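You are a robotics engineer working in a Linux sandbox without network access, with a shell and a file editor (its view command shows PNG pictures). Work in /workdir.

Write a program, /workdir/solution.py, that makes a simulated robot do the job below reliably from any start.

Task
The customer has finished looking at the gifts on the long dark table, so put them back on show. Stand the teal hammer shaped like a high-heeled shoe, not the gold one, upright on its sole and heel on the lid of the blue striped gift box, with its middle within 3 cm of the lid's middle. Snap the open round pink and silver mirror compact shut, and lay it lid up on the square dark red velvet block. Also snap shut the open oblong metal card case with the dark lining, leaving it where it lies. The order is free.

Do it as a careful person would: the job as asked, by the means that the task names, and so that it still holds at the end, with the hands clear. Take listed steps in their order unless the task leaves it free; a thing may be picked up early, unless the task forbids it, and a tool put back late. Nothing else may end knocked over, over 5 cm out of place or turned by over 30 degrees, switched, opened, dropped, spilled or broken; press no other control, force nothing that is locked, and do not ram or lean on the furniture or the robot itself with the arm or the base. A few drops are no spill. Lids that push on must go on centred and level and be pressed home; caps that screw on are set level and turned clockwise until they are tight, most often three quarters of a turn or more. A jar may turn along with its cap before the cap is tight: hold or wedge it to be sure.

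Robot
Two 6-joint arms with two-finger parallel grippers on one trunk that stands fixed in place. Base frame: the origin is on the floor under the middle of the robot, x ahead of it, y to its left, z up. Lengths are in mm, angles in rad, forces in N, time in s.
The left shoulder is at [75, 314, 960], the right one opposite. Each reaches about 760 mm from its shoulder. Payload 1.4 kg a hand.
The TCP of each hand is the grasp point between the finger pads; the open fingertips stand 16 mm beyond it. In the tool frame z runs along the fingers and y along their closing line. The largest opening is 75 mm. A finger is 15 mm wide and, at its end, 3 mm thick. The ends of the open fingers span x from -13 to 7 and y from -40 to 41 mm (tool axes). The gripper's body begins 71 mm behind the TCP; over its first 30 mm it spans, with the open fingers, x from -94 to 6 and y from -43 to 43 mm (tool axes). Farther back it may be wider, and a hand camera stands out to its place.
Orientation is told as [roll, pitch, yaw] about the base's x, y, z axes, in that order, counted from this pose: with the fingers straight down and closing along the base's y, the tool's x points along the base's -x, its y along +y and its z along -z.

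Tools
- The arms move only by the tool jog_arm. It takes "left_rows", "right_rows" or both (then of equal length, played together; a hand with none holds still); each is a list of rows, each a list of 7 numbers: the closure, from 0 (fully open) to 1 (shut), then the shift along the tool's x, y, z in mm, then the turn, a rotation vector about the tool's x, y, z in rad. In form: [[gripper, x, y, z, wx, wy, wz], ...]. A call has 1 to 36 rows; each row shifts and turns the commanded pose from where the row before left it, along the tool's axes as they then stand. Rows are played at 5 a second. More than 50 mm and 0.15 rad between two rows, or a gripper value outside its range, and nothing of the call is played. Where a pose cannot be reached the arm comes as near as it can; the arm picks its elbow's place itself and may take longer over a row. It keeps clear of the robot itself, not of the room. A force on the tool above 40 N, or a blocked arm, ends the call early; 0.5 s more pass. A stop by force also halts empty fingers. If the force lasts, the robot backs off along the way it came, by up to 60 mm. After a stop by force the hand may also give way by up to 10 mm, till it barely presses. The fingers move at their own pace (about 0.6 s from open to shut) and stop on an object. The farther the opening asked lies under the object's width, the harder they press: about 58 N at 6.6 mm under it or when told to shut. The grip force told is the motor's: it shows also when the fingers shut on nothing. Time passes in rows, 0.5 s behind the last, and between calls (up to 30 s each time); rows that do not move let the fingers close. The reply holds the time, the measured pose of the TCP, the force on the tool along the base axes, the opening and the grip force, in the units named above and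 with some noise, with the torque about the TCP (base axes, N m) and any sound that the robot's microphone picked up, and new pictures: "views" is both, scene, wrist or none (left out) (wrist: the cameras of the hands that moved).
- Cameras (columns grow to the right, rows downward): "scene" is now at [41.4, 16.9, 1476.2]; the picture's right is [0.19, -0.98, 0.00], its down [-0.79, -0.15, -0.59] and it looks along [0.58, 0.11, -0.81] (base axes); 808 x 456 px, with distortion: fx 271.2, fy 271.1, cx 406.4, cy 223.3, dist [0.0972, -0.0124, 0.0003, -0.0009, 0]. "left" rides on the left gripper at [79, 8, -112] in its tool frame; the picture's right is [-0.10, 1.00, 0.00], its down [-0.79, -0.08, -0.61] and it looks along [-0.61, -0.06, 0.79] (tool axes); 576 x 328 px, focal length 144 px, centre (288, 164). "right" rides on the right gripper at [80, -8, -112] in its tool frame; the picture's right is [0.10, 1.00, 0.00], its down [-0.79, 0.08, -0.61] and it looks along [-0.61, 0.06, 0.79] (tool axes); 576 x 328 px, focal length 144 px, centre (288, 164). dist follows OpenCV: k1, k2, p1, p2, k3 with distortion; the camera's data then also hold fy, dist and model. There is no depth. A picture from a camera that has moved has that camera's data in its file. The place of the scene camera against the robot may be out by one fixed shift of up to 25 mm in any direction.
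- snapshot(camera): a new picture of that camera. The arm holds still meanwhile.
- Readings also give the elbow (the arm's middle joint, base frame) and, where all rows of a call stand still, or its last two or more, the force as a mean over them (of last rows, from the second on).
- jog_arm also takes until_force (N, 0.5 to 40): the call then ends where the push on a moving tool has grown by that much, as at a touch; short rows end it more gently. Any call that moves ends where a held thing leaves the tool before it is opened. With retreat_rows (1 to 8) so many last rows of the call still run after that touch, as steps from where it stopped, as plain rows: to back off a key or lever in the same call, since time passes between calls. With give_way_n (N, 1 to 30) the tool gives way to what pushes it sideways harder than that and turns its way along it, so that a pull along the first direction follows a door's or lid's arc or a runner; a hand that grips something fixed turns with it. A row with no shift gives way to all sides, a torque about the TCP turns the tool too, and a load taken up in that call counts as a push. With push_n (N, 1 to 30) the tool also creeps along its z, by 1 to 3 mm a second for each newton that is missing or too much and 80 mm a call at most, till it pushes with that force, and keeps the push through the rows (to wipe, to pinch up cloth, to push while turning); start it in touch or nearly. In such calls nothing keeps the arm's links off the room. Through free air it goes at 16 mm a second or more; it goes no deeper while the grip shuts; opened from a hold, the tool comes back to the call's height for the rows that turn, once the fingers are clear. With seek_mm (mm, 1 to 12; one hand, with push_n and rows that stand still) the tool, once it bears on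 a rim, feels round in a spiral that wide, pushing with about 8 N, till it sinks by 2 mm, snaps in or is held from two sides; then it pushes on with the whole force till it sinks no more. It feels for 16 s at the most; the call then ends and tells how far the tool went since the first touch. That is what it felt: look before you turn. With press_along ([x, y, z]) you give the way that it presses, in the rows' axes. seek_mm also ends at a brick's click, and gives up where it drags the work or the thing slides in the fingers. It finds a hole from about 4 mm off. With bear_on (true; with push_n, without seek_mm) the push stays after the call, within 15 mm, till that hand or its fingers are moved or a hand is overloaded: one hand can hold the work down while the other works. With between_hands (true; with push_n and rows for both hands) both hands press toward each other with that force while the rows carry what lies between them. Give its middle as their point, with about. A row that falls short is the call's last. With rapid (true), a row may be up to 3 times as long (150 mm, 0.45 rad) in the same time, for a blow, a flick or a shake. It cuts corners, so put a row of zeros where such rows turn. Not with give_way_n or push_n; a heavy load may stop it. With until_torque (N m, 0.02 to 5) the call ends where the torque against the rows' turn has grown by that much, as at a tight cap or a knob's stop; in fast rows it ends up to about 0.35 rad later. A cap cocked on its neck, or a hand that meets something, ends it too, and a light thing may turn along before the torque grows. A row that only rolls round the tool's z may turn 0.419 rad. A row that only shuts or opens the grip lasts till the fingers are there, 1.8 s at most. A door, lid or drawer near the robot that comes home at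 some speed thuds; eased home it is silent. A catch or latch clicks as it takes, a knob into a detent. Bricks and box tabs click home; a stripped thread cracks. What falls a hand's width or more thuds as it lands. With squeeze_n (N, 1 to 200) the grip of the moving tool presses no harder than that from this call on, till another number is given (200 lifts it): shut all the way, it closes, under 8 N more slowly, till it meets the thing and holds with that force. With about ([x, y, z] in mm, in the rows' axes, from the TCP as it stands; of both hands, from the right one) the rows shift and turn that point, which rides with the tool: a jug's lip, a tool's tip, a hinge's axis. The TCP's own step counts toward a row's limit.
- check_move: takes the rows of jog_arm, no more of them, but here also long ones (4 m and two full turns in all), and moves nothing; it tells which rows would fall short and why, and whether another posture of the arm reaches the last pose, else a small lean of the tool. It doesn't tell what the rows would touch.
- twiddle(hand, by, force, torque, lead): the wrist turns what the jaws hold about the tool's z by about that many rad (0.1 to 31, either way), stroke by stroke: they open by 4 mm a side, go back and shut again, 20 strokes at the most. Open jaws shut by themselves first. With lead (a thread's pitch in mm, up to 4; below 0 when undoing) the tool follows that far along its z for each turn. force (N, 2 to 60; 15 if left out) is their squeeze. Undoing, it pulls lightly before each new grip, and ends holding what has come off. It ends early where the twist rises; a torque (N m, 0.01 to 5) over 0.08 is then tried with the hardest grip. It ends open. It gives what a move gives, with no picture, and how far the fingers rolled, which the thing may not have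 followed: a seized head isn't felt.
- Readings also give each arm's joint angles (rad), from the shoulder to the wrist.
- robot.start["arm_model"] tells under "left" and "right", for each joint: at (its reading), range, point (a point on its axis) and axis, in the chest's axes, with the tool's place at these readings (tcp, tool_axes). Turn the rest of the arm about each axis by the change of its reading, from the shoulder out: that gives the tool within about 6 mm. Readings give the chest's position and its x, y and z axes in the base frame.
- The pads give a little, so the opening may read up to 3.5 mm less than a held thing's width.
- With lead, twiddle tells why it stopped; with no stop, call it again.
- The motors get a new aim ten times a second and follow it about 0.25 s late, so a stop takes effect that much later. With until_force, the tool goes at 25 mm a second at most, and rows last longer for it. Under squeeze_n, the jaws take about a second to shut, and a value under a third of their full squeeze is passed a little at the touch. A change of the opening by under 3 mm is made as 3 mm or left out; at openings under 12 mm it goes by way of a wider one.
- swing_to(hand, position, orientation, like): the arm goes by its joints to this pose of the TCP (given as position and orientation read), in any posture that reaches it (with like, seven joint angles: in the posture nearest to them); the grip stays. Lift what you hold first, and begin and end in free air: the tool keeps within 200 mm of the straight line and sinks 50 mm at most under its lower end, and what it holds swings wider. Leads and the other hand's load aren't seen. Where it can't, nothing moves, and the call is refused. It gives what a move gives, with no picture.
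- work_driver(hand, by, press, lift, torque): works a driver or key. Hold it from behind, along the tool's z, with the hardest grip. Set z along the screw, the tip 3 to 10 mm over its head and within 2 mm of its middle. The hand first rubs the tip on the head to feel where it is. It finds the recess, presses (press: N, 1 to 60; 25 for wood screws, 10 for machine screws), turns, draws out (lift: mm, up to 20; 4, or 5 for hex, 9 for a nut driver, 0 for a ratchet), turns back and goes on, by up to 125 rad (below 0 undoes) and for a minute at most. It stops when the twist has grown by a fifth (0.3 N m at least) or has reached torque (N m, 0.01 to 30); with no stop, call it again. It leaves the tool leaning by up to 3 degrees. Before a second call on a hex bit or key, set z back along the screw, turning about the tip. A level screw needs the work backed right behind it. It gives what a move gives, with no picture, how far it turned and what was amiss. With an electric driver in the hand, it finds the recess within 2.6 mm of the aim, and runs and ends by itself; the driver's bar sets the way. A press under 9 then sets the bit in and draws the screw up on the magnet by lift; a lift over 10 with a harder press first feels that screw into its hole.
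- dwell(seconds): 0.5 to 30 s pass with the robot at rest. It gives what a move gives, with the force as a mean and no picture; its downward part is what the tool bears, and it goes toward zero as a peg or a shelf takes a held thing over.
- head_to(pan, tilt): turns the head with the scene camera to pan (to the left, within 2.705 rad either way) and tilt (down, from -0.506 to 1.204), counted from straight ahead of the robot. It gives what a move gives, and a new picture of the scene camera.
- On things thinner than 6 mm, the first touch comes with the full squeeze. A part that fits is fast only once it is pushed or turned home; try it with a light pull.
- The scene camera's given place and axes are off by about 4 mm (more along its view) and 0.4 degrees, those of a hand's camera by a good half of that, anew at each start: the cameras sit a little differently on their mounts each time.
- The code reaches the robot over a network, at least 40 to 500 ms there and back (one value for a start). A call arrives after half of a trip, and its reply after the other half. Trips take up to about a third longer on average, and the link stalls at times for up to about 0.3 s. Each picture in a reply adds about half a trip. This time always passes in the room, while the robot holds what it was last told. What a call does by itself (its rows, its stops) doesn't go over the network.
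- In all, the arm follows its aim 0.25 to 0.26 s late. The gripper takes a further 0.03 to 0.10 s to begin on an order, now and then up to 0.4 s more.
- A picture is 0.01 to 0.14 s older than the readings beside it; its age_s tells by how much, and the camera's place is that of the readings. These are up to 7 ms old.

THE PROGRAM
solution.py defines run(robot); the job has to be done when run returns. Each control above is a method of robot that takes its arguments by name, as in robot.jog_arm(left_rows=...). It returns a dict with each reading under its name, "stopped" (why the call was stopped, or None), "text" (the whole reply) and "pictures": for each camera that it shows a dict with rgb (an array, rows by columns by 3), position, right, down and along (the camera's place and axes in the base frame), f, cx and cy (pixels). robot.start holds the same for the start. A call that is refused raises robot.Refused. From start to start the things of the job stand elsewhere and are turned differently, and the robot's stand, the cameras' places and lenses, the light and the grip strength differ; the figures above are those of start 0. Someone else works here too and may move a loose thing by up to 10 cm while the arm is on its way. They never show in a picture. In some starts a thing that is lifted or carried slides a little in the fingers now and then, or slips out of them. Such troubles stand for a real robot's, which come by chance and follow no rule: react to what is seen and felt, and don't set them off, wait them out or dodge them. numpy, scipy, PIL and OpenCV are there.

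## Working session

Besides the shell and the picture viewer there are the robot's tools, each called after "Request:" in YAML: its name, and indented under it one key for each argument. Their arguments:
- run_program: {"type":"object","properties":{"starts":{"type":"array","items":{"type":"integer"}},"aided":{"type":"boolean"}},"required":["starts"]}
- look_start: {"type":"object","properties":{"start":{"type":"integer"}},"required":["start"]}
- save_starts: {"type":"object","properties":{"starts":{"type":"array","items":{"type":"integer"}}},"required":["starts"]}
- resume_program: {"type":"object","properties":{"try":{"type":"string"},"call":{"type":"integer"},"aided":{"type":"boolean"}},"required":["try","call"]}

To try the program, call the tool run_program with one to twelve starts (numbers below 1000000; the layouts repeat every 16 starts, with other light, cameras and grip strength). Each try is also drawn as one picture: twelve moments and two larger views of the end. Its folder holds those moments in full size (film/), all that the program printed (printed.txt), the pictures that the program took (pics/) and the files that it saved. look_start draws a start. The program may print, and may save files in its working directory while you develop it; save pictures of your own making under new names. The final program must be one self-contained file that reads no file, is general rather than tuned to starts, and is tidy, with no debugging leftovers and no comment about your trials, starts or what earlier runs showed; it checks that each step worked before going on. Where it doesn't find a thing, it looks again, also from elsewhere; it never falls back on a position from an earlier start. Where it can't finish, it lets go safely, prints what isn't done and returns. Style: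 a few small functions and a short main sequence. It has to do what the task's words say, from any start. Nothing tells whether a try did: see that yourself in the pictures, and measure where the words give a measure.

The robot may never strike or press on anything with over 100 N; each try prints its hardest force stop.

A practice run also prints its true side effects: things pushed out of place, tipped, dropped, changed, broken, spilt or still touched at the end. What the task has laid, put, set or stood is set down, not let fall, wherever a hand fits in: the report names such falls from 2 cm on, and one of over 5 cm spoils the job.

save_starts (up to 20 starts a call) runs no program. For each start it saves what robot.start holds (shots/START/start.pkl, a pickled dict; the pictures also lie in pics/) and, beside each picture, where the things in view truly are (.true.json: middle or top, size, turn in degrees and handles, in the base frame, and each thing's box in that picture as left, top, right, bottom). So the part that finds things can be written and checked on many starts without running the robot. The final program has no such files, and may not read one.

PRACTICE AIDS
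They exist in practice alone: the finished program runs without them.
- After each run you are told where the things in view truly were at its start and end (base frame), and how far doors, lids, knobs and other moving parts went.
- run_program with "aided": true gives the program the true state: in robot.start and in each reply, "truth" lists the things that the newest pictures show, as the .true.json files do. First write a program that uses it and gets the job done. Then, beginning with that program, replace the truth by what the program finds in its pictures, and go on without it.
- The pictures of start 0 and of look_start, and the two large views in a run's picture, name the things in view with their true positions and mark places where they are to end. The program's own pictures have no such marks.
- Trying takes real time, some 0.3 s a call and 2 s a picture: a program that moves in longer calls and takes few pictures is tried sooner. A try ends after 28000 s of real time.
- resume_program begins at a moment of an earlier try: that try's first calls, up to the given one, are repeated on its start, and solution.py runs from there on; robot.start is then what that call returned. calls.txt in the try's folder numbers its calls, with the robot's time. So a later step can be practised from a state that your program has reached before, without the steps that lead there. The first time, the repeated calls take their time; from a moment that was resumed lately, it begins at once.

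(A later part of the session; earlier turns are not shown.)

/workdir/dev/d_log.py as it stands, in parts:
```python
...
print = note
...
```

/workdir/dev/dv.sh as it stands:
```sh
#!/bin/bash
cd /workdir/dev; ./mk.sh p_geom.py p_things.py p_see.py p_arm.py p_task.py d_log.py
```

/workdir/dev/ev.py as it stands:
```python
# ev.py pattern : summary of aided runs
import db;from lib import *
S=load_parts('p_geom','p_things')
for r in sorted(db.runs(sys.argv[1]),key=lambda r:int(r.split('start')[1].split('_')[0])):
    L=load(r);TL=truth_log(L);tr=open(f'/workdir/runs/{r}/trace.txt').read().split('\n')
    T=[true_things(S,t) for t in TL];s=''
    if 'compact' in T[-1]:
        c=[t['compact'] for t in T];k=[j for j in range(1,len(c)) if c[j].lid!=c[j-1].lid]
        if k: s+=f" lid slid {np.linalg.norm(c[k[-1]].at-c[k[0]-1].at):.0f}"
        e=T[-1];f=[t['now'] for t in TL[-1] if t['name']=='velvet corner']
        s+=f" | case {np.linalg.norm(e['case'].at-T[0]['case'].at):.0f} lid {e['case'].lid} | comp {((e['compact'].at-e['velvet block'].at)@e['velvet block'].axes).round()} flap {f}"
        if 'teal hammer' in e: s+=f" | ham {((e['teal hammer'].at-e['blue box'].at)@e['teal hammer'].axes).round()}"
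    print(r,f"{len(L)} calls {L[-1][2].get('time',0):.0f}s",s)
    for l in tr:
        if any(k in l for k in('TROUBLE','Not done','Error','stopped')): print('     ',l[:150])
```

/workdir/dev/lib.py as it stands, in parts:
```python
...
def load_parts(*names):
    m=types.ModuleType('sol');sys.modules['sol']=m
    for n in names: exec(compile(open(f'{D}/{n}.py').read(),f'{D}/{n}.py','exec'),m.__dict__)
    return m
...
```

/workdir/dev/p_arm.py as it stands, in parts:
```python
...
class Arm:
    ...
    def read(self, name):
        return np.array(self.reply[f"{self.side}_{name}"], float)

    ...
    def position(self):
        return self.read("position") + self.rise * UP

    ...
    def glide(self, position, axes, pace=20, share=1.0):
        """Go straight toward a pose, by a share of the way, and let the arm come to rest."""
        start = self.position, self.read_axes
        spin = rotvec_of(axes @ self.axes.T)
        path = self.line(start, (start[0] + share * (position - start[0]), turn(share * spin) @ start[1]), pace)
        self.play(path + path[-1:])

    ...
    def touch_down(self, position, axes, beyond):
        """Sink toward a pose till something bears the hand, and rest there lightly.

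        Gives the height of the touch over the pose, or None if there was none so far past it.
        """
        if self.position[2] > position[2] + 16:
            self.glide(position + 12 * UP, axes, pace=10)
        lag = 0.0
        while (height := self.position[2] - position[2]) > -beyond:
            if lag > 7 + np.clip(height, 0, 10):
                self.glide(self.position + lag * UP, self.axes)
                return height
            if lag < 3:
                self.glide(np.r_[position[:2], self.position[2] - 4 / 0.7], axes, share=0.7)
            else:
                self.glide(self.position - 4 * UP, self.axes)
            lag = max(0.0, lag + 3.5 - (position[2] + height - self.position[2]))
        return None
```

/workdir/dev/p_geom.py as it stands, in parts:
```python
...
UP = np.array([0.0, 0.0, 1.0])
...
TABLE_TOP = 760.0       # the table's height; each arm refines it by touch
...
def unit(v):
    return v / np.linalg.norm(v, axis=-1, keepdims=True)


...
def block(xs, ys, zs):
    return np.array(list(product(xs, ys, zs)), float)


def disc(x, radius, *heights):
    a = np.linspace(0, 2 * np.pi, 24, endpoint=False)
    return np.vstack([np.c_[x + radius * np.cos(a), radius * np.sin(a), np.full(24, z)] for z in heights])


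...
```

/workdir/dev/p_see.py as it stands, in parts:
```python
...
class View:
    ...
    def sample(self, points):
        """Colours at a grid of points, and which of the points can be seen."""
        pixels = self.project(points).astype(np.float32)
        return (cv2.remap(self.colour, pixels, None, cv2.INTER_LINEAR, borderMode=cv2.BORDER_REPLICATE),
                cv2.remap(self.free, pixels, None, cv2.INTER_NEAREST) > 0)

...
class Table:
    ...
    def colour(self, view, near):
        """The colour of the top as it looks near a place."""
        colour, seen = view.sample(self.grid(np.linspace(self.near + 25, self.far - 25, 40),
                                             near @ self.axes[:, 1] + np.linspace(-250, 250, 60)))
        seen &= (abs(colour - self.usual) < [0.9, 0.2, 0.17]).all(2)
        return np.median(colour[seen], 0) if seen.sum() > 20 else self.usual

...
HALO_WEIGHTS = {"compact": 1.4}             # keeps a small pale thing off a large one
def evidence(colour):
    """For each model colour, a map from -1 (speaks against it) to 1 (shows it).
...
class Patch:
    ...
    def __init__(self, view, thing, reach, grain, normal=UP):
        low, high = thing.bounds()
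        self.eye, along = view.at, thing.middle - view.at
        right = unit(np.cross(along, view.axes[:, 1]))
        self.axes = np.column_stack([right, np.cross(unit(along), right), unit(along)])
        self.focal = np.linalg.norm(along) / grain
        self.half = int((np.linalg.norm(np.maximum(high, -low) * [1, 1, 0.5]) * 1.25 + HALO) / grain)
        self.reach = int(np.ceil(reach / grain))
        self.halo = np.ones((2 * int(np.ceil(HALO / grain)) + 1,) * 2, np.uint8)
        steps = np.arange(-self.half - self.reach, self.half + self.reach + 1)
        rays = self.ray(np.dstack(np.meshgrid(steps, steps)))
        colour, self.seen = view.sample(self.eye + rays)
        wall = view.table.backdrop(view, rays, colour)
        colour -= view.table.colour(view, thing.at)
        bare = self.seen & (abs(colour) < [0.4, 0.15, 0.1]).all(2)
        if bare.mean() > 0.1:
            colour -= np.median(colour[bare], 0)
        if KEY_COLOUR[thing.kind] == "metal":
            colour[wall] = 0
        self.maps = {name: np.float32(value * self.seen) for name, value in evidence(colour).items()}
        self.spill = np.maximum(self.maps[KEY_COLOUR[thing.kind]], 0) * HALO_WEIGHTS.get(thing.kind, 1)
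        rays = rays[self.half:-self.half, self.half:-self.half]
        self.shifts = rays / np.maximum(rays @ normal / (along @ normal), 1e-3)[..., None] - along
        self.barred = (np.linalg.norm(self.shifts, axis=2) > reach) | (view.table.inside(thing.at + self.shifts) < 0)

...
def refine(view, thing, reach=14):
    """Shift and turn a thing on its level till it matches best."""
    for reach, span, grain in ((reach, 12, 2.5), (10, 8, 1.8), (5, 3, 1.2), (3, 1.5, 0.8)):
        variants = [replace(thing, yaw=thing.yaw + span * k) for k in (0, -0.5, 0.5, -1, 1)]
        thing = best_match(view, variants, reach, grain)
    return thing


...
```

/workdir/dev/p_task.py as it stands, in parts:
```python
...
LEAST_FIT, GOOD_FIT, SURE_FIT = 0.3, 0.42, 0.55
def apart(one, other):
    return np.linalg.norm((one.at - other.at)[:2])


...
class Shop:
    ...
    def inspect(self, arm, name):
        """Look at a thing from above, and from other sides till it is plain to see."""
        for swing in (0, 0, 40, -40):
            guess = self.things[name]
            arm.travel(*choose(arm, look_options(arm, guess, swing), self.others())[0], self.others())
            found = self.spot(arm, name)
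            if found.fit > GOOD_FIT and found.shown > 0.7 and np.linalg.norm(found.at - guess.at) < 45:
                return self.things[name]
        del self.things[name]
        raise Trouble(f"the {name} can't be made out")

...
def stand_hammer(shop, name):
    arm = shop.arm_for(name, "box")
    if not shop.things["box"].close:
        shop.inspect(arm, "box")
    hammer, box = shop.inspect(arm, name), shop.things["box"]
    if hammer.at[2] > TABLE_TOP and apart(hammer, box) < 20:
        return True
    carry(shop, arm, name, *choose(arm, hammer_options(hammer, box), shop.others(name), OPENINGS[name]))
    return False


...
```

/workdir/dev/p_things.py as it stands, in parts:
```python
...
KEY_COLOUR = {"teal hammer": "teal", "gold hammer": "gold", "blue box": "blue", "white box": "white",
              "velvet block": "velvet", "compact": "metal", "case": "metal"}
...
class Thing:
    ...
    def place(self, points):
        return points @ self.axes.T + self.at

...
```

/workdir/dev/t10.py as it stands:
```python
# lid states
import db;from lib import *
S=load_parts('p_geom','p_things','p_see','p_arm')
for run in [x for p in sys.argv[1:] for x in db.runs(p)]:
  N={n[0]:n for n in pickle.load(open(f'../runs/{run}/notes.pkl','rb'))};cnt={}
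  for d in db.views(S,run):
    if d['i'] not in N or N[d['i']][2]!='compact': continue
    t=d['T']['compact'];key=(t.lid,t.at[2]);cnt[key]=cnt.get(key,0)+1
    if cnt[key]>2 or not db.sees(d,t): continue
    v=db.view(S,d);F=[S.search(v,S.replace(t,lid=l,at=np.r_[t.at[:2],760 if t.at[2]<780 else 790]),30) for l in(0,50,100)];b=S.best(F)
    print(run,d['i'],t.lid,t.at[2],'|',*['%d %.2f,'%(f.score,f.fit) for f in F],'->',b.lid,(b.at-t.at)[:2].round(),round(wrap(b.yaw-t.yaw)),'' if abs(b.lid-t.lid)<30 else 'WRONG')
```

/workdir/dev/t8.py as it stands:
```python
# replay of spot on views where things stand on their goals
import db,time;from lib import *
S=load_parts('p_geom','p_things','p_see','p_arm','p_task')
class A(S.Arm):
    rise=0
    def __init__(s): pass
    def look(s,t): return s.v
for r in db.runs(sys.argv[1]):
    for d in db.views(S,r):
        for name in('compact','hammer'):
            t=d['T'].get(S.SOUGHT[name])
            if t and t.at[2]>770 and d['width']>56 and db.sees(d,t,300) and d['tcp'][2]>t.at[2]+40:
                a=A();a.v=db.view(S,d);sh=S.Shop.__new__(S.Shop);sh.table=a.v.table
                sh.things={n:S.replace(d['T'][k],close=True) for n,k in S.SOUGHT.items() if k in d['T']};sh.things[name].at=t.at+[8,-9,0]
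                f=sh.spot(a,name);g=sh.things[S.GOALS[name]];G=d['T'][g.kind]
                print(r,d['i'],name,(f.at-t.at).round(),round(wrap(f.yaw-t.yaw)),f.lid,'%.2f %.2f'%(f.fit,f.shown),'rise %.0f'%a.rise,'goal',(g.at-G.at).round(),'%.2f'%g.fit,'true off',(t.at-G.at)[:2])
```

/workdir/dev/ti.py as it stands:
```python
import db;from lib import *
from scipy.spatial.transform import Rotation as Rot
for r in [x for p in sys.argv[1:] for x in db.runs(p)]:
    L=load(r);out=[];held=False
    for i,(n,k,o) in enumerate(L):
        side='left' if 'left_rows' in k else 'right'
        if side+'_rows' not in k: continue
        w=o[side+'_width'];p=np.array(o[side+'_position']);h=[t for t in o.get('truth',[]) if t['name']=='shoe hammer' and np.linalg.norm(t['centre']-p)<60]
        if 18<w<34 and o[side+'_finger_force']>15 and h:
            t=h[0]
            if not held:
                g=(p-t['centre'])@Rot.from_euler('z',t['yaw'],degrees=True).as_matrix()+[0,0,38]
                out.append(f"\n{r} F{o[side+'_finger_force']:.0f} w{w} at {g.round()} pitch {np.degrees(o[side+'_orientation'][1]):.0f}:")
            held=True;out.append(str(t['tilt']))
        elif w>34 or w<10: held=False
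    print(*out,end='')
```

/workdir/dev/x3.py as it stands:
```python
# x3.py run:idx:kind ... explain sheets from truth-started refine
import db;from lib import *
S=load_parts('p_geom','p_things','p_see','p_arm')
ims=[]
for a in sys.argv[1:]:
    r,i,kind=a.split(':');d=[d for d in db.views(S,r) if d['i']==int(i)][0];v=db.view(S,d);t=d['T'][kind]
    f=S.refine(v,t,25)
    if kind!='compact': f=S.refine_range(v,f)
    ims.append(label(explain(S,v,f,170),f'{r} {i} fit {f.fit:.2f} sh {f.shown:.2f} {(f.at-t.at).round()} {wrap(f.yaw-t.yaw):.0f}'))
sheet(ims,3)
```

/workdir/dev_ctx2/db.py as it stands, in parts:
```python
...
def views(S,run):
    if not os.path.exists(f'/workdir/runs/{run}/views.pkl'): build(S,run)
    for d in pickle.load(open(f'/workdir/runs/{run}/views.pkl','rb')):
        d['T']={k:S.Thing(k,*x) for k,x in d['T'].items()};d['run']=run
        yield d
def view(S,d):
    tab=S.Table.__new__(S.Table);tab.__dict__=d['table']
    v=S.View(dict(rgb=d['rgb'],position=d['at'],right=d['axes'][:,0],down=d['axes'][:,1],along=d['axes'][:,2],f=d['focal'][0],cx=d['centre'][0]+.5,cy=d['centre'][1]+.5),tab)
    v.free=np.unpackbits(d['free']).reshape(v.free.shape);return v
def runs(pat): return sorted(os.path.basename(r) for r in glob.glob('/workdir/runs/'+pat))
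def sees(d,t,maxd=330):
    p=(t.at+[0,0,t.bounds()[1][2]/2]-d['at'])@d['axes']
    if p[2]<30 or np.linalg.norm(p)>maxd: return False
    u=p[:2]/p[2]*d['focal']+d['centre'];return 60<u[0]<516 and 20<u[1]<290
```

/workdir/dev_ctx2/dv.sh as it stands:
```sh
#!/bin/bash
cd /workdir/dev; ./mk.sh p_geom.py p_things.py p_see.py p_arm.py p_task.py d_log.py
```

```bash
cd /workdir/dev && python3 t8.py '012*' > /tmp/t8_old.txt; python3 - <<'E'
import re
p='p_see.py';s=open(p).read()
old='''        self.spill = np.maximum(self.maps[KEY_COLOUR[thing.kind]], 0) * HALO_WEIGHTS.get(thing.kind, 1)
'''
new='''        self.spill = np.maximum(self.maps[KEY_COLOUR[thing.kind]], 0) * HALO_WEIGHTS.get(thing.kind, 1)
        if thing.kind == "compact" and thing.at[2] > TABLE_TOP:
            self.spill *= self.maps["velvet"] < 0
'''
assert old in s;open(p,'w').write(s.replace(old,new))
p='p_arm.py';s=open(p).read()
old='''                self.glide(self.position + lag * UP, self.axes)
'''
new='''                self.glide(np.r_[position[:2], self.position[2] + lag / 0.8], self.axes, share=0.8)
'''
assert old in s;open(p,'w').write(s.replace(old,new))
E
python3 t8.py '012*' > /tmp/t8_new.txt; paste <(grep compact /tmp/t8_old.txt | cut -c1-70) <(grep compact /tmp/t8_new.txt | cut -d' ' -f4- | cut -c1-90)
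```

```text
012_start17 121 compact [4. 8. 0.] 12 0.0 0.87 1.00 rise 0 goal [0. 6.	[4. 8. 0.] 6 0.0 0.89 1.00 rise 0 goal [0. 6. 0.] 0.54 true off [0. 6.]
012_start18 114 compact [-8. -3.  0.] 5 0.0 0.79 1.00 rise 0 goal [-3.	[-8. -3.  0.] 5 0.0 0.79 1.00 rise 0 goal [-3. -2.  0.] 0.52 true off [16.  4.]
012_start20 126 compact [16.  5.  0.] 31 0.0 0.76 1.00 rise 0 goal [11	[16.  5.  0.] 91 0.0 0.82 1.00 rise 0 goal [11.  5.  0.] 0.62 true off [11. -8.]
012_start21 145 compact [-5. -5.  0.] -77 0.0 0.36 1.00 rise 0 goal [-	[-4. -4.  0.] -146 0.0 0.74 1.00 rise 0 goal [-3. -5.  0.] 0.54 true off [18.  0.]
012_start21 148 compact [ 54.   9. -30.] -56 0.0 0.60 1.00 rise 0 goal	[-5. -4.  0.] -140 0.0 0.75 1.00 rise 0 goal [-3. -5.  0.] 0.52 true off [18.  0.]
012_start21 157 compact [ 55.   7. -30.] 10 0.0 0.65 1.00 rise 0 goal 	[-3. -7.  0.] -156 0.0 0.70 1.00 rise 0 goal [ 1. -9.  0.] 0.56 true off [18.  0.]
012_start21 171 compact [-7. -7.  0.] 12 0.0 0.63 1.00 rise 0 goal [-2	[-7. -7.  0.] 61 0.0 0.76 1.00 rise 0 goal [-2. -5.  0.] 0.55 true off [18.  0.]
012_start22 117 compact [ 1. -0.  0.] 108 0.0 0.79 1.00 rise 0 goal [-	[1. 0. 0.] 107 0.0 0.91 1.00 rise 0 goal [-2. -2.  0.] 0.50 true off [-8. -6.]
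012_start23 151 compact [5. 4. 0.] -154 0.0 0.43 1.00 rise 0 goal [2. 	[-31. -28.   0.] -163 100.0 0.44 1.00 rise 0 goal [0. 0. 0.] 0.00 true off [17. 13.]
012_start23 154 compact [3. 5. 0.] -148 0.0 0.45 1.00 rise 0 goal [-0.	[-33. -25.   0.] -162 100.0 0.46 1.00 rise 0 goal [0. 0. 0.] 0.00 true off [17. 13.]
012_start28 120 compact [0. 1. 0.] 0 0.0 0.93 1.00 rise 0 goal [-2.  1	[0. 1. 0.] 0 0.0 0.93 1.00 rise 0 goal [-2.  1.  0.] 0.51 true off [-6. -5.]
012_start29 123 compact [-4. -3.  0.] 146 0.0 0.47 1.00 rise 0 goal [0	[-5. -1.  0.] 142 0.0 0.68 1.00 rise 0 goal [0. 0. 0.] 0.00 true off [ 3. -8.]
```

```bash
cd /workdir/dev && cat > x4.py <<'E'
import db;from lib import *
S=load_parts('p_geom','p_things','p_see','p_arm')
for r in db.runs('01[12]*'):
    n=0
    for d in db.views(S,r):
        t=d['T'].get('compact');b=d['T'].get('velvet block')
        if t and b and t.at[2]>770 and d['width']>56 and db.sees(d,t,300) and d['tcp'][2]>t.at[2]+40 and n<1:
            n+=1;v=db.view(S,d);f=S.refine(v,t,25);sh=f.at-t.at;tc=v.table.colour(v,t.at)
            g=S.block(np.linspace(-40,30,12),np.linspace(-40,30,12),[30]);P=b.place(g)+sh;P=P[np.linalg.norm((P-f.at)[:,:2],axis=1)<200]
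            P=P[(P-f.at)[:,:2]@S.unit(f.at-v.at)[:2]<-30]
            c=v.sample(P[None])[0][0]-tc if len(P) else np.zeros((1,3))
            rose=v.sample(f.place(S.disc(0,5,14))[None])[0][0]-tc;lid=v.sample(f.place(S.disc(0,19,14))[None])[0][0]-tc
            print(r,d['i'],'velvet',np.median(c,0).round(2),'rose',np.median(rose,0).round(2),'lid',np.median(lid,0).round(2))
E
python3 x4.py
```

```text
011_start11 122 velvet [0.07 0.17 0.17] rose [ 0.87 -0.    0.1 ] lid [ 1.07 -0.19  0.04]
011_start13 192 velvet [ 0.25 -0.03 -0.02] rose [0.76 0.07 0.11] lid [ 0.99 -0.17  0.04]
011_start14 119 velvet [0.02 0.15 0.14] rose [0.75 0.09 0.12] lid [ 1.02 -0.17  0.04]
011_start3 120 velvet [ 0.32 -0.09  0.04] rose [0.85 0.03 0.12] lid [ 1.08 -0.18  0.05]
011_start8 121 velvet [0. 0. 0.] rose [0.75 0.09 0.13] lid [ 1.03 -0.24  0.06]
012_start17 121 velvet [0. 0. 0.] rose [0.73 0.11 0.13] lid [ 1.   -0.17  0.04]
012_start18 114 velvet [0.24 0.03 0.13] rose [0.73 0.09 0.11] lid [ 1.01 -0.19  0.04]
012_start20 126 velvet [0.11 0.14 0.15] rose [0.83 0.03 0.12] lid [ 1.02 -0.2   0.05]
012_start21 145 velvet [0.21 0.01 0.12] rose [0.77 0.08 0.1 ] lid [ 1.03 -0.16  0.04]
012_start22 117 velvet [ 0.44 -0.05 -0.06] rose [0.76 0.09 0.11] lid [ 1.03 -0.17  0.03]
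012_start23 151 velvet [ 0.23 -0.01  0.12] rose [0.79 0.07 0.11] lid [ 1.01 -0.17  0.04]
012_start28 120 velvet [0. 0. 0.] rose [0.77 0.1  0.14] lid [ 1.03 -0.19  0.04]
012_start29 123 velvet [0. 0. 0.] rose [0.77 0.09 0.12] lid [ 1.   -0.16  0.04]
```

```bash
cd /workdir/dev && python3 - <<'E'
p='p_see.py';s=open(p).read()
old='''        if thing.kind == "compact" and thing.at[2] > TABLE_TOP:
            self.spill *= self.maps["velvet"] < 0
'''
s=s.replace(old,'')
old='''            colour[wall] = 0
'''
new='''            colour[wall] = 0
        if thing.kind == "compact":     # velvet is a ground for it like the table
            colour[(evidence(colour)["velvet"] > 0) & (colour[..., 0] < 0.5)] = 0
'''
assert old in s;open(p,'w').write(s.replace(old,new))
E
python3 t8.py '01[12]*' | grep compact | cut -c1-100; python3 t10.py '012*' | cut -c1-100 | awk '{n++} /WRONG/{print} END{print n}'
```

```text
011_start11 122 compact [ 7. -4.  0.] 170 0.0 0.85 1.00 rise 0 goal [ 0. -3.  0.] 0.57 true off [ 1.
011_start13 192 compact [-6. -2.  0.] 160 0.0 0.54 1.00 rise 0 goal [0. 0. 0.] 0.00 true off [ 6. -7
011_start14 119 compact [5. 2. 0.] 6 0.0 0.84 1.00 rise 0 goal [1. 1. 0.] 0.62 true off [10.  5.]
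011_start3 120 compact [-0. -0.  0.] 171 0.0 0.61 1.00 rise 0 goal [-2. -1.  0.] 0.46 true off [3. 0
011_start8 121 compact [  3. -12.   0.] 0 0.0 0.90 1.00 rise 0 goal [  0. -10.   0.] 0.51 true off [
011_start8 124 compact [ 2. -4.  0.] -167 0.0 0.81 1.00 rise 0 goal [ 1. -3.  0.] 0.59 true off [-6.
012_start17 121 compact [5. 9. 0.] 4 0.0 0.86 1.00 rise 0 goal [0. 6. 0.] 0.54 true off [0. 6.]
012_start18 114 compact [-5. -3.  0.] 4 0.0 0.72 1.00 rise 0 goal [-3. -2.  0.] 0.55 true off [16.  
012_start20 126 compact [17.  6.  0.] 180 0.0 0.77 1.00 rise 0 goal [11.  5.  0.] 0.64 true off [11.
012_start21 145 compact [-2. -5.  0.] -146 0.0 0.63 1.00 rise 0 goal [-3. -5.  0.] 0.56 true off [18
012_start21 148 compact [-2. -4.  0.] -148 0.0 0.66 1.00 rise 0 goal [-3. -5.  0.] 0.54 true off [18
012_start21 157 compact [-3. -8.  0.] -160 0.0 0.55 1.00 rise 0 goal [ 1. -8.  0.] 0.56 true off [18
012_start21 171 compact [-5. -6.  0.] 58 0.0 0.64 1.00 rise 0 goal [-2. -5.  0.] 0.57 true off [18. 
012_start22 117 compact [ 2. -1.  0.] 120 0.0 0.84 1.00 rise 0 goal [-2. -2.  0.] 0.51 true off [-8.
012_start23 151 compact [6. 3. 0.] -156 0.0 0.42 1.00 rise 0 goal [2. 6. 0.] 0.62 true off [17. 13.]
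012_start23 154 compact [3. 5. 0.] -156 0.0 0.43 1.00 rise 0 goal [-0.  7.  0.] 0.62 true off [17. 1
012_start28 120 compact [0. 1. 0.] 0 0.0 0.91 1.00 rise 0 goal [-2.  1.  0.] 0.52 true off [-6. -5.]
012_start29 123 compact [-2. -1.  0.] 146 0.0 0.61 1.00 rise 0 goal [0. 0. 0.] 0.00 true off [ 3. -8
42
```

```bash
cd /workdir/dev && python3 x3.py 012_start23:151:compact 011_start13:192:compact 012_start29:123:compact 012_start21:157:compact 011_start3:120:compact 012_start18:114:compact; cat t7.py | head -30
```

```text
# head survey test
import db,time;from lib import *
S=load_parts('p_geom','p_things','p_see','p_arm','p_task')
for run in db.runs(sys.argv[1]):
    L=load(run);TL=truth_log(L)
    for i,(n,k,o) in enumerate(L):
        if n!='head_to' or (len(sys.argv)>2)!=(i>12): continue
        T=true_things(S,TL[i]);sh=S.Shop.__new__(S.Shop);p=o['pictures']['scene'];sh.table=S.Table(S.View(p))
        sh.things={};sh.latched={k for k in("case","compact") if T[k].lid==0};t0=time.time();F=sh.scan(p)
        print(run,i,'%.0fs'%(time.time()-t0),end=' ')
        for name,kind in S.SOUGHT.items():
            f=F.get(name)
            if f is None: print('|',name,'-',end=' ')
            elif kind in T: print('|',name[:4],*(f.at-T[kind].at).round(0).astype(int)[:2+int(abs(f.at[2]-T[kind].at[2])>3)],round(wrap(f.yaw-T[kind].yaw,S.SYMMETRY.get(kind,360))),'%.2f'%f.fit,end=' ')
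            else: print('| w',*f.at[:2].round(0).astype(int),'%.2f'%f.fit,end=' ')
        print(flush=True)
```

View /workdir/v/a.png

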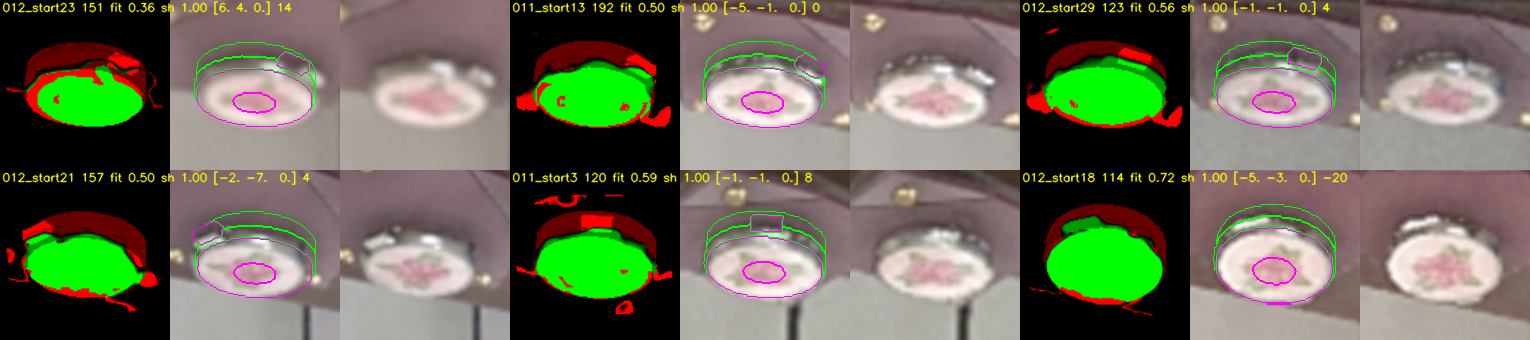

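```bash
cd /workdir/dev && python3 - <<'E'
p='p_task.py';s=open(p).read()
old='''            if found.fit > GOOD_FIT and found.shown > 0.7 and np.linalg.norm(found.at - guess.at) < 45:
'''
new='''            least = GOOD_FIT if found.at[2] == TABLE_TOP else LEAST_FIT
            if found.fit > least and found.shown > 0.7 and np.linalg.norm(found.at - guess.at) < 45:
'''
assert old in s;s=s.replace(old,new)
s=s.replace("apart(hammer, box) < 20","apart(hammer, box) < 22")
open(p,'w').write(s)
E
./dv.sh; (python3 t7.py '012*' > /tmp/t7.txt 2>&1 &)
```

```text
1102 ../solution.py
```

Request:
run_program:
  starts: [16,8,10,28,32,35,37,39,43,45]
  aided: true

```text
start 16: the program ran to its end; ended at 345 s after 172 calls; force stops 0; side effects: none; picture: runs/015_start16/film.png
truly, at the start (base frame, mm): shoe hammer middle [522.0, 503.0, 798.0], turned 0.0 degrees; stock box lid middle [540.0, 202.0, 823.0], turned -90.0 degrees; pink mirror compact lid middle [453.0, -72.0, 793.0], turned to 100.1 degrees (shut 0.0, open 115.0); mirror compact middle [442.0, -105.0, 763.0], turned -19.0 degrees; velvet plinth middle [601.0, -16.0, 775.0], turned -152.0 degrees; teal card case lid middle [380.0, 245.0, 803.0], turned to 100.0 degrees (shut 0.0, open 115.0); card case middle [380.0, 202.0, 765.0], turned -90.0 degrees; stock box middle [540.0, 202.0, 794.0], turned -90.0 degrees; velvet corner middle [589.0, -58.0, 791.0], turned to 14.0 degrees (shut 0.0, open 26.0); shoe hammer middle [505.0, 572.0, 798.0], turned 0.0 degrees
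truly, at the end (base frame, mm): shoe hammer middle [542.0, 195.0, 871.0], turned -65.0 degrees; stock box lid middle [541.0, 202.0, 823.0], turned -90.0 degrees; pink mirror compact lid middle [607.0, -7.0, 800.0], turned to -0.0 degrees (shut 0.0, open 115.0); mirror compact middle [607.0, -7.0, 793.0], turned -17.0 degrees; velvet plinth middle [601.0, -16.0, 775.0], turned -152.0 degrees; teal card case lid middle [380.0, 201.0, 773.0], turned to -0.0 degrees (shut 0.0, open 115.0); shoe hammer middle [505.0, 572.0, 798.0], turned 0.0 degrees; order pad middle [420.0, 726.0, 766.0], turned -86.0 degrees; stock box lid middle [500.0, -526.0, 815.0], turned -89.0 degrees; stock box middle [500.0, -526.0, 790.0], turned -89.0 degrees
truly, parts that move: pink mirror compact lid turns from 0 (shut) to 115 (open) degrees: 100.1 at the start, -0 to 100.1 on the way, -0 at the end; teal card case lid turns from 0 (shut) to 115 (open) degrees: 100 at the start, -0 to 100 on the way, -0 at the end; velvet corner turns from 0 (shut) to 26 (open) degrees: 14 at the start, 13.9 to 14 on the way, 13.9 at the end; brass tack slides from 0 (shut) to 9 (open) mm: 0 at the start, 0 to 0 on the way, 0 at the end

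start 8: the program ran to its end; ended at 349 s after 173 calls; force stops 0; side effects: none; picture: runs/015_start8/film.png
truly, at the start (base frame, mm): shoe hammer middle [435.0, 381.0, 798.0], turned 0.0 degrees; stock box lid middle [540.0, 220.0, 823.0], turned -90.0 degrees; pink mirror compact lid middle [443.0, -171.0, 793.0], turned to 100.1 degrees (shut 0.0, open 115.0); mirror compact middle [436.0, -137.0, 763.0], turned -168.0 degrees; velvet plinth middle [409.0, 28.0, 775.0], turned -63.0 degrees; teal card case lid middle [380.0, 263.0, 803.0], turned to 100.0 degrees (shut 0.0, open 115.0); card case middle [380.0, 220.0, 765.0], turned -90.0 degrees; velvet corner middle [450.0, 14.0, 791.0], turned to 14.0 degrees (shut 0.0, open 26.0); stock box middle [540.0, 220.0, 794.0], turned -90.0 degrees
truly, at the end (base frame, mm): shoe hammer middle [544.0, 214.0, 871.0], turned -61.0 degrees; stock box lid middle [540.0, 220.0, 823.0], turned -90.0 degrees; pink mirror compact lid middle [402.0, 36.0, 800.0], turned to -0.0 degrees (shut 0.0, open 115.0); mirror compact middle [402.0, 35.0, 793.0], turned 172.0 degrees; velvet plinth middle [409.0, 28.0, 775.0], turned -63.0 degrees; teal card case lid middle [380.0, 219.0, 773.0], turned to -0.0 degrees (shut 0.0, open 115.0); shoe hammer middle [505.0, 590.0, 798.0], turned 0.0 degrees; order pad middle [420.0, 776.0, 766.0], turned -86.0 degrees; stock box lid middle [500.0, -476.0, 815.0], turned -89.0 degrees; stock box middle [500.0, -476.0, 790.0], turned -89.0 degrees
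truly, parts that move: pink mirror compact lid turns from 0 (shut) to 115 (open) degrees: 100.1 at the start, -0 to 100.1 on the way, -0 at the end; teal card case lid turns from 0 (shut) to 115 (open) degrees: 100 at the start, -0 to 100 on the way, -0 at the end; velvet corner turns from 0 (shut) to 26 (open) degrees: 14 at the start, 14 to 14 on the way, 14 at the end; brass tack slides from 0 (shut) to 9 (open) mm: 0 at the start, 0 to 0 on the way, 0 at the end

start 10: the program ran to its end; ended at 323 s after 175 calls; force stops 0; side effects: none; picture: runs/015_start10/film.png
truly, at the start (base frame, mm): shoe hammer middle [568.0, 239.0, 798.0], turned 0.0 degrees; stock box lid middle [590.0, 17.0, 823.0], turned -90.0 degrees; pink mirror compact lid middle [462.0, -101.0, 793.0], turned to 100.1 degrees (shut 0.0, open 115.0); mirror compact middle [495.0, -114.0, 763.0], turned 68.0 degrees; velvet plinth middle [590.0, -288.0, 775.0], turned 70.0 degrees; teal card case lid middle [430.0, 60.0, 803.0], turned to 100.0 degrees (shut 0.0, open 115.0); shoe hammer middle [555.0, 387.0, 798.0], turned 0.0 degrees; card case middle [430.0, 17.0, 765.0], turned -90.0 degrees; velvet corner middle [572.0, -249.0, 791.0], turned to 14.0 degrees (shut 0.0, open 26.0); stock box middle [590.0, 17.0, 794.0], turned -90.0 degrees; stock box lid middle [550.0, -476.0, 815.0], turned -89.0 degrees
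truly, at the end (base frame, mm): shoe hammer middle [595.0, 15.0, 871.0], turned -60.0 degrees; stock box lid middle [591.0, 16.0, 823.0], turned -90.0 degrees; pink mirror compact lid middle [593.0, -296.0, 800.0], turned to -0.0 degrees (shut 0.0, open 115.0); mirror compact middle [592.0, -295.0, 793.0], turned 29.0 degrees; velvet plinth middle [590.0, -288.0, 775.0], turned 70.0 degrees; teal card case lid middle [430.0, 16.0, 773.0], turned to -0.0 degrees (shut 0.0, open 115.0); order pad middle [470.0, 776.0, 766.0], turned -86.0 degrees
truly, parts that move: pink mirror compact lid turns from 0 (shut) to 115 (open) degrees: 100.1 at the start, -0 to 100.1 on the way, -0 at the end; teal card case lid turns from 0 (shut) to 115 (open) degrees: 100 at the start, -0 to 100 on the way, -0 at the end; velvet corner turns from 0 (shut) to 26 (open) degrees: 14 at the start, 14 to 14 on the way, 14 at the end; brass tack slides from 0 (shut) to 9 (open) mm: 0 at the start, 0 to 0 on the way, 0 at the end

start 28: the program ran to its end; ended at 323 s after 169 calls; force stops 0; side effects: none; picture: runs/015_start28/film.png
truly, at the start (base frame, mm): shoe hammer middle [522.0, 268.0, 798.0], turned 0.0 degrees; stock box lid middle [590.0, 89.0, 823.0], turned -90.0 degrees; pink mirror compact lid middle [380.0, -253.0, 793.0], turned to 100.1 degrees (shut 0.0, open 115.0); mirror compact middle [415.0, -247.0, 763.0], turned 99.0 degrees; velvet plinth middle [461.0, -116.0, 775.0], turned 11.0 degrees; teal card case lid middle [430.0, 132.0, 803.0], turned to 100.0 degrees (shut 0.0, open 115.0); velvet corner middle [486.0, -80.0, 791.0], turned to 14.0 degrees (shut 0.0, open 26.0); shoe hammer middle [555.0, 459.0, 798.0], turned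 0.0 degrees; card case middle [430.0, 89.0, 765.0], turned -90.0 degrees; stock box middle [590.0, 89.0, 794.0], turned -90.0 degrees; order pad middle [470.0, 776.0, 766.0], turned -86.0 degrees
truly, at the end (base frame, mm): shoe hammer middle [595.0, 83.0, 871.0], turned -56.0 degrees; stock box lid middle [591.0, 89.0, 823.0], turned -90.0 degrees; pink mirror compact lid middle [457.0, -120.0, 800.0], turned to -0.0 degrees (shut 0.0, open 115.0); mirror compact middle [457.0, -120.0, 793.0], turned 115.0 degrees; velvet plinth middle [461.0, -116.0, 775.0], turned 11.0 degrees; teal card case lid middle [430.0, 89.0, 773.0], turned to -0.0 degrees (shut 0.0, open 115.0); order pad middle [470.0, 776.0, 766.0], turned -86.0 degrees; shoe hammer middle [555.0, 459.0, 798.0], turned 0.0 degrees
truly, parts that move: pink mirror compact lid turns from 0 (shut) to 115 (open) degrees: 100.1 at the start, -0 to 100.1 on the way, -0 at the end; teal card case lid turns from 0 (shut) to 115 (open) degrees: 100 at the start, -0 to 100 on the way, -0 at the end; velvet corner turns from 0 (shut) to 26 (open) degrees: 14 at the start, 14 to 14 on the way, 14 at the end; brass tack slides from 0 (shut) to 9 (open) mm: 0 at the start, 0 to 0 on the way, 0 at the end

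start 32: the program ran to its end; ended at 321 s after 168 calls; force stops 0; side effects: none; picture: runs/015_start32/film.png
truly, at the start (base frame, mm): shoe hammer middle [522.0, 503.0, 798.0], turned 0.0 degrees; stock box lid middle [540.0, 202.0, 823.0], turned -90.0 degrees; pink mirror compact lid middle [453.0, -72.0, 793.0], turned to 100.1 degrees (shut 0.0, open 115.0); mirror compact middle [442.0, -105.0, 763.0], turned -19.0 degrees; velvet plinth middle [601.0, -16.0, 775.0], turned -152.0 degrees; teal card case lid middle [380.0, 245.0, 803.0], turned to 100.0 degrees (shut 0.0, open 115.0); card case middle [380.0, 202.0, 765.0], turned -90.0 degrees; stock box middle [540.0, 202.0, 794.0], turned -90.0 degrees; velvet corner middle [589.0, -58.0, 791.0], turned to 14.0 degrees (shut 0.0, open 26.0); shoe hammer middle [505.0, 572.0, 798.0], turned 0.0 degrees
truly, at the end (base frame, mm): shoe hammer middle [542.0, 198.0, 871.0], turned -60.0 degrees; stock box lid middle [541.0, 202.0, 823.0], turned -90.0 degrees; pink mirror compact lid middle [607.0, -8.0, 800.0], turned to -0.0 degrees (shut 0.0, open 115.0); mirror compact middle [607.0, -7.0, 793.0], turned -14.0 degrees; velvet plinth middle [601.0, -16.0, 775.0], turned -151.0 degrees; teal card case lid middle [380.0, 202.0, 773.0], turned to -0.0 degrees (shut 0.0, open 115.0); shoe hammer middle [505.0, 572.0, 798.0], turned 0.0 degrees; order pad middle [420.0, 726.0, 766.0], turned -86.0 degrees; stock box lid middle [500.0, -526.0, 815.0], turned -89.0 degrees; stock box middle [500.0, -526.0, 790.0], turned -89.0 degrees
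truly, parts that move: pink mirror compact lid turns from 0 (shut) to 115 (open) degrees: 100.1 at the start, -0 to 100.1 on the way, -0 at the end; teal card case lid turns from 0 (shut) to 115 (open) degrees: 100 at the start, -0 to 100 on the way, -0 at the end; velvet corner turns from 0 (shut) to 26 (open) degrees: 14 at the start, 14 to 14 on the way, 14 at the end; brass tack slides from 0 (shut) to 9 (open) mm: 0 at the start, 0 to 0 on the way, 0 at the end

start 35: the program ran to its end; ended at 356 s after 170 calls; force stops 0; side effects: none; picture: runs/015_start35/film.png
truly, at the start (base frame, mm): shoe hammer middle [686.0, 121.0, 798.0], turned 0.0 degrees; stock box lid middle [640.0, -66.0, 823.0], turned -90.0 degrees; pink mirror compact lid middle [546.0, -388.0, 793.0], turned to 100.1 degrees (shut 0.0, open 115.0); mirror compact middle [513.0, -378.0, 763.0], turned -107.0 degrees; velvet plinth middle [714.0, -361.0, 775.0], turned 146.0 degrees; teal card case lid middle [480.0, -23.0, 803.0], turned to 100.0 degrees (shut 0.0, open 115.0); shoe hammer middle [605.0, 304.0, 798.0], turned 0.0 degrees; card case middle [480.0, -66.0, 765.0], turned -90.0 degrees; stock box lid middle [600.0, -526.0, 815.0], turned -89.0 degrees
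truly, at the end (base frame, mm): shoe hammer middle [648.0, -67.0, 871.0], turned -55.0 degrees; stock box lid middle [640.0, -66.0, 823.0], turned -90.0 degrees; pink mirror compact lid middle [730.0, -360.0, 800.0], turned to -0.0 degrees (shut 0.0, open 115.0); mirror compact middle [731.0, -361.0, 793.0], turned -105.0 degrees; velvet plinth middle [714.0, -361.0, 775.0], turned 146.0 degrees; teal card case lid middle [483.0, -67.0, 773.0], turned to -0.0 degrees (shut 0.0, open 115.0)
truly, parts that move: pink mirror compact lid turns from 0 (shut) to 115 (open) degrees: 100.1 at the start, -0 to 100.1 on the way, -0 at the end; teal card case lid turns from 0 (shut) to 115 (open) degrees: 100 at the start, -0 to 100 on the way, -0 at the end; velvet corner turns from 0 (shut) to 26 (open) degrees: 14 at the start, 13.9 to 14 on the way, 13.9 at the end; brass tack slides from 0 (shut) to 9 (open) mm: 0 at the start, 0 to 0 on the way, 0 at the end

start 37: the program ran to its end; ended at 405 s after 187 calls; force stops 0; side effects: none; picture: runs/015_start37/film.png
truly, at the start (base frame, mm): shoe hammer middle [586.0, 410.0, 798.0], turned 0.0 degrees; stock box lid middle [640.0, 162.0, 823.0], turned -90.0 degrees; pink mirror compact lid middle [490.0, -167.0, 793.0], turned to 100.1 degrees (shut 0.0, open 115.0); mirror compact middle [485.0, -201.0, 763.0], turned -9.0 degrees; velvet plinth middle [670.0, -131.0, 775.0], turned 95.0 degrees; teal card case lid middle [480.0, 205.0, 803.0], turned to 100.0 degrees (shut 0.0, open 115.0); shoe hammer middle [605.0, 532.0, 798.0], turned 0.0 degrees; velvet corner middle [636.0, -103.0, 791.0], turned to 14.0 degrees (shut 0.0, open 26.0); card case middle [480.0, 162.0, 765.0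], turned -90.0 degrees; order pad middle [520.0, 726.0, 766.0], turned -86.0 degrees
truly, at the end (base frame, mm): shoe hammer middle [653.0, 148.0, 871.0], turned -56.0 degrees; stock box lid middle [640.0, 162.0, 823.0], turned -90.0 degrees; pink mirror compact lid middle [677.0, -132.0, 800.0], turned to -0.0 degrees (shut 0.0, open 115.0); mirror compact middle [676.0, -132.0, 793.0], turned 62.0 degrees; velvet plinth middle [670.0, -131.0, 775.0], turned 95.0 degrees; teal card case lid middle [480.0, 162.0, 773.0], turned to -0.0 degrees (shut 0.0, open 115.0)
truly, parts that move: pink mirror compact lid turns from 0 (shut) to 115 (open) degrees: 100.1 at the start, -0 to 100.1 on the way, -0 at the end; teal card case lid turns from 0 (shut) to 115 (open) degrees: 100 at the start, -0 to 100 on the way, -0 at the end; velvet corner turns from 0 (shut) to 26 (open) degrees: 14 at the start, 13.9 to 14 on the way, 13.9 at the end; brass tack slides from 0 (shut) to 9 (open) mm: 0 at the start, 0 to 0 on the way, 0 at the end

start 39: the program ran to its end; ended at 358 s after 176 calls; force stops 0; side effects: none; picture: runs/015_start39/film.png
truly, at the start (base frame, mm): shoe hammer middle [594.0, 478.0, 798.0], turned 0.0 degrees; stock box lid middle [590.0, 202.0, 823.0], turned -90.0 degrees; pink mirror compact lid middle [465.0, -21.0, 793.0], turned to 100.1 degrees (shut 0.0, open 115.0); mirror compact middle [434.0, -4.0, 763.0], turned -119.0 degrees; velvet plinth middle [684.0, -126.0, 775.0], turned -169.0 degrees; teal card case lid middle [430.0, 245.0, 803.0], turned to 100.0 degrees (shut 0.0, open 115.0); card case middle [430.0, 202.0, 765.0], turned -90.0 degrees; stock box middle [590.0, 202.0, 794.0],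 turned -90.0 degrees
truly, at the end (base frame, mm): shoe hammer middle [599.0, 193.0, 871.0], turned -55.0 degrees; stock box lid middle [590.0, 202.0, 823.0], turned -90.0 degrees; pink mirror compact lid middle [688.0, -119.0, 800.0], turned to -0.0 degrees (shut 0.0, open 115.0); velvet plinth middle [684.0, -126.0, 775.0], turned -169.0 degrees; teal card case lid middle [430.0, 201.0, 773.0], turned to -0.0 degrees (shut 0.0, open 115.0); shoe hammer middle [555.0, 572.0, 798.0], turned 0.0 degrees; order pad middle [470.0, 776.0, 766.0], turned -86.0 degrees
truly, parts that move: pink mirror compact lid turns from 0 (shut) to 115 (open) degrees: 100.1 at the start, -0 to 100.1 on the way, -0 at the end; teal card case lid turns from 0 (shut) to 115 (open) degrees: 100 at the start, -0 to 100 on the way, -0 at the end; velvet corner turns from 0 (shut) to 26 (open) degrees: 14 at the start, 14 to 14 on the way, 14 at the end; brass tack slides from 0 (shut) to 9 (open) mm: 0 at the start, 0 to 0 on the way, 0 at the end

start 43: the program ran to its end; ended at 358 s after 162 calls; force stops 0; side effects: none; picture: runs/015_start43/film.png
truly, at the start (base frame, mm): shoe hammer middle [541.0, 379.0, 798.0], turned 0.0 degrees; stock box lid middle [678.0, 80.0, 823.0], turned -90.0 degrees; pink mirror compact lid middle [618.0, -178.0, 793.0], turned to 100.1 degrees (shut 0.0, open 115.0); mirror compact middle [603.0, -146.0, 763.0], turned -155.0 degrees; velvet plinth middle [687.0, -290.0, 775.0], turned 52.0 degrees; teal card case lid middle [518.0, 123.0, 803.0], turned to 100.0 degrees (shut 0.0, open 115.0); shoe hammer middle [643.0, 450.0, 798.0], turned 0.0 degrees; card case middle [518.0, 80.0, 765.0], turned -90.0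 degrees; order pad middle [470.0, 726.0, 766.0], turned -86.0 degrees; velvet corner middle [682.0, -247.0, 791.0], turned to 14.0 degrees (shut 0.0, open 26.0)
truly, at the end (base frame, mm): shoe hammer middle [684.0, 77.0, 871.0], turned -55.0 degrees; stock box lid middle [678.0, 80.0, 823.0], turned -90.0 degrees; pink mirror compact lid middle [682.0, -294.0, 800.0], turned to -0.0 degrees (shut 0.0, open 115.0); mirror compact middle [682.0, -294.0, 793.0], turned 123.0 degrees; velvet plinth middle [687.0, -290.0, 775.0], turned 52.0 degrees; teal card case lid middle [518.0, 79.0, 773.0], turned to -0.0 degrees (shut 0.0, open 115.0); order pad middle [470.0, 726.0, 766.0], turned -86.0 degrees
truly, parts that move: pink mirror compact lid turns from 0 (shut) to 115 (open) degrees: 100.1 at the start, -0 to 100.1 on the way, -0 at the end; teal card case lid turns from 0 (shut) to 115 (open) degrees: 100 at the start, -0 to 100 on the way, -0 at the end; velvet corner turns from 0 (shut) to 26 (open) degrees: 14 at the start, 14 to 14 on the way, 14 at the end; brass tack slides from 0 (shut) to 9 (open) mm: 0 at the start, 0 to 0 on the way, 0 at the end

start 45: the program ran to its end; ended at 328 s after 173 calls; force stops 0; side effects: none; picture: runs/015_start45/film.png
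truly, at the start (base frame, mm): shoe hammer middle [573.0, 205.0, 798.0], turned 0.0 degrees; stock box lid middle [723.0, 80.0, 823.0], turned -90.0 degrees; pink mirror compact lid middle [629.0, -27.0, 793.0], turned to 100.1 degrees (shut 0.0, open 115.0); mirror compact middle [594.0, -30.0, 763.0], turned -85.0 degrees; velvet plinth middle [698.0, -154.0, 775.0], turned 101.0 degrees; teal card case lid middle [563.0, 123.0, 803.0], turned to 100.0 degrees (shut 0.0, open 115.0); card case middle [563.0, 80.0, 765.0], turned -90.0 degrees; order pad middle [520.0, 726.0, 766.0], turned -86.0 degrees; shoe hammer middle [688.0, 450.0, 798.0], turned 0.0 degrees
truly, at the end (base frame, mm): shoe hammer middle [728.0, 83.0, 871.0], turned -46.0 degrees; stock box lid middle [723.0, 80.0, 823.0], turned -90.0 degrees; pink mirror compact lid middle [695.0, -165.0, 800.0], turned to -0.0 degrees (shut 0.0, open 115.0); velvet plinth middle [698.0, -155.0, 775.0], turned 101.0 degrees; teal card case lid middle [563.0, 79.0, 773.0], turned to -0.0 degrees (shut 0.0, open 115.0)
truly, parts that move: pink mirror compact lid turns from 0 (shut) to 115 (open) degrees: 100.1 at the start, -0 to 102.7 on the way, -0 at the end; teal card case lid turns from 0 (shut) to 115 (open) degrees: 100 at the start, -0 to 100 on the way, -0 at the end; velvet corner turns from 0 (shut) to 26 (open) degrees: 14 at the start, 13.9 to 14 on the way, 13.9 at the end; brass tack slides from 0 (shut) to 9 (open) mm: 0 at the start, 0 to 0 on the way, 0 at the end
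```

```bash
cd /workdir/dev && cp -r /workdir/dev /workdir/dev_ctx5 && python3 ev.py '015*' | cut -c1-150; python3 ti.py '015*'; echo; cut -c1-220 /tmp/t7.txt
```

```text
015_start8 174 calls 349s  lid slid 4 | case 0 lid 0 | comp [-9. -3. 30.] flap [14.0] | ham [ 7.  1. 73.]
015_start10 176 calls 323s  lid slid 2 | case 0 lid 0 | comp [-6. -4. 30.] flap [14.0] | ham [ 3.  3. 73.]
015_start16 173 calls 345s  lid slid 7 | case 0 lid 0 | comp [-10.  -5.  30.] flap [13.9] | ham [ 7. -2. 73.]
015_start28 170 calls 323s  lid slid 2 | case 0 lid 0 | comp [-5. -3. 30.] flap [14.0] | ham [ 7. -0. 73.]
015_start32 169 calls 321s  lid slid 9 | case 0 lid 0 | comp [-10.  -5.  30.] flap [14.0] | ham [ 4. -1. 73.]
015_start35 171 calls 356s  lid slid 4 | case 3 lid 0 | comp [-14. -10.  30.] flap [13.9] | ham [ 5.  6. 73.]
015_start37 188 calls 404s  lid slid 1 | case 0 lid 0 | comp [-2. -6. 30.] flap [13.9] | ham [19.  3. 73.]
      52 TROUBLE the compact isn't where it was
015_start39 177 calls 358s  lid slid 13 | case 0 lid 0 | comp [-5. -6. 30.] flap [14.0] | ham [13.  2. 73.]
015_start43 163 calls 358s  lid slid 14 | case 0 lid 0 | comp [-6.  1. 30.] flap [14.0] | ham [ 6.  3. 73.]
015_start45 174 calls 328s  lid slid 4 | case 1 lid 0 | comp [-9.  4. 30.] flap [13.9] | ham [ 1.  6. 73.]

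015_start10 F60 w27.5 at [-37.  -2.  66.] pitch -46: 1 2 3 1 1 1 1 2 0 0 1 1 1 1 1 0 0 0
015_start16 F58 w28.8 at [-45.   3.  56.] pitch -37: 0 2 2 1 1 1 4 2 1 1 1 0 0 0 1 1 1 1
015_start28 F60 w29.0 at [-44.  -1.  56.] pitch -36: 0 3 2 1 0 0 2 0 0 0 1 0 0 0 0 0 0
015_start32 F57 w28.9 at [-46.   3.  56.] pitch -19: 1 2 1 1 1 2 3 1 1 1 1 1 1 1 1 1 1 1
015_start35 F56 w29.2 at [-41.  -1.  59.] pitch -60: 1 2 3 3 2 2 1 1 1 0 1 1 1 1 1 1 1 1
015_start37 F50 w30.1 at [-44.  -5.  40.] pitch -49: 3 2 3 2 3 3 3 6 3 3 3 3 4 4 4 4 4 4
015_start39 F53 w29.3 at [-46.  -4.  48.] pitch -33: 1 1 2 1 2 2 2 2 1 1 1 1 1 1 1 1 0 0
015_start43 F54 w28.5 at [-45.   0.  64.] pitch -57: 1 3 3 2 1 2 2 4 2 2 1 1 1 1 2 2 2
015_start45 F55 w28.3 at [-43.  -3.  64.] pitch -63: 1 3 3 2 1 1 1 1 2 1 1 1 0 1 2 2 1
015_start8 F50 w28.6 at [-44.   1.  55.] pitch -37: 1 3 1 1 1 1 3 1 1 1 0 0 1 1 1 1 1 1
012_start16 6 11s | box 9 22 0 0.81 | w 510 -499 0.64 | w 627 715 0.48 | hamm 6 20 0 0.65 | gold 6 18 -1 0.50 | bloc 7 23 3 0.71 | case 10 21 1 0.72 | comp 11 23 5 0.84 
012_start17 6 11s | box -13 0 0 0.83 | w 492 -527 0.65 | w 603 693 0.52 | hamm -18 -3 0 0.64 | gold -19 -3 0 0.52 | bloc -14 1 2 0.70 | case -13 -1 1 0.75 | comp -11 0 9 0.82 
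012_start18 5 11s | box -1 12 0 0.84 | w 502 -512 0.60 | w 615 700 0.49 | hamm -4 10 0 0.65 | gold -5 7 0 0.49 | bloc -3 14 0 0.68 | case 1 11 1 0.80 | comp 3 13 -2 0.87 
012_start20 6 11s | box -10 -9 0 0.86 | w 535 -537 0.62 | w 663 692 0.52 | hamm -13 -8 0 0.67 | gold -12 -7 -1 0.46 | bloc -13 -10 -1 0.68 | case -12 -9 1 0.80 | comp -14 -9 -5 0.83 
012_start21 6 11s | box -8 7 0 0.85 | w 589 -519 0.71 | w 715 712 0.44 | hamm -12 9 0 0.64 | gold -12 9 -1 0.42 | bloc -13 7 2 0.61 | case -11 7 0 0.75 | comp -11 5 9 0.88 
012_start22 5 12s | box -4 -19 0 0.86 | w 545 -555 0.62 | w 667 683 0.56 | hamm -10 -18 -1 0.71 | gold -8 -17 -1 0.54 | bloc -7 -22 -1 0.73 | case -7 -19 0 0.82 | comp -6 -22 7 0.69 
012_start23 6 12s | box -11 15 1 0.82 | w 541 -453 0.63 | w 656 758 0.53 | hamm -15 12 0 0.65 | gold -15 11 0 0.48 | bloc -14 20 2 0.71 | case -10 14 1 0.68 | comp -10 16 -2 0.84 
012_start28 5 11s | box -22 -11 0 0.85 | w 531 -490 0.63 | w 644 729 0.52 | hamm -26 -12 0 0.61 | gold -26 -14 -1 0.47 | bloc -24 -11 0 0.70 | case -21 -12 2 0.76 | comp -20 -12 4 0.75 
012_start29 6 12s | box 5 1 0 0.84 | w 604 -522 0.62 | w 725 691 0.44 | hamm 4 0 0 0.63 | gold 3 -3 -1 0.41 | bloc 3 3 0 0.60 | case 6 1 1 0.75 | comp 6 1 4 0.68 
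012_start31 6 29s | box -22 6 0 0.83 | w 477 -463 0.63 | w 598 749 0.56 | hamm -25 3 0 0.66 | gold -25 1 0 0.51 | bloc -26 7 -1 0.69 | case -21 5 1 0.71 | comp -20 6 -1 0.87 
```

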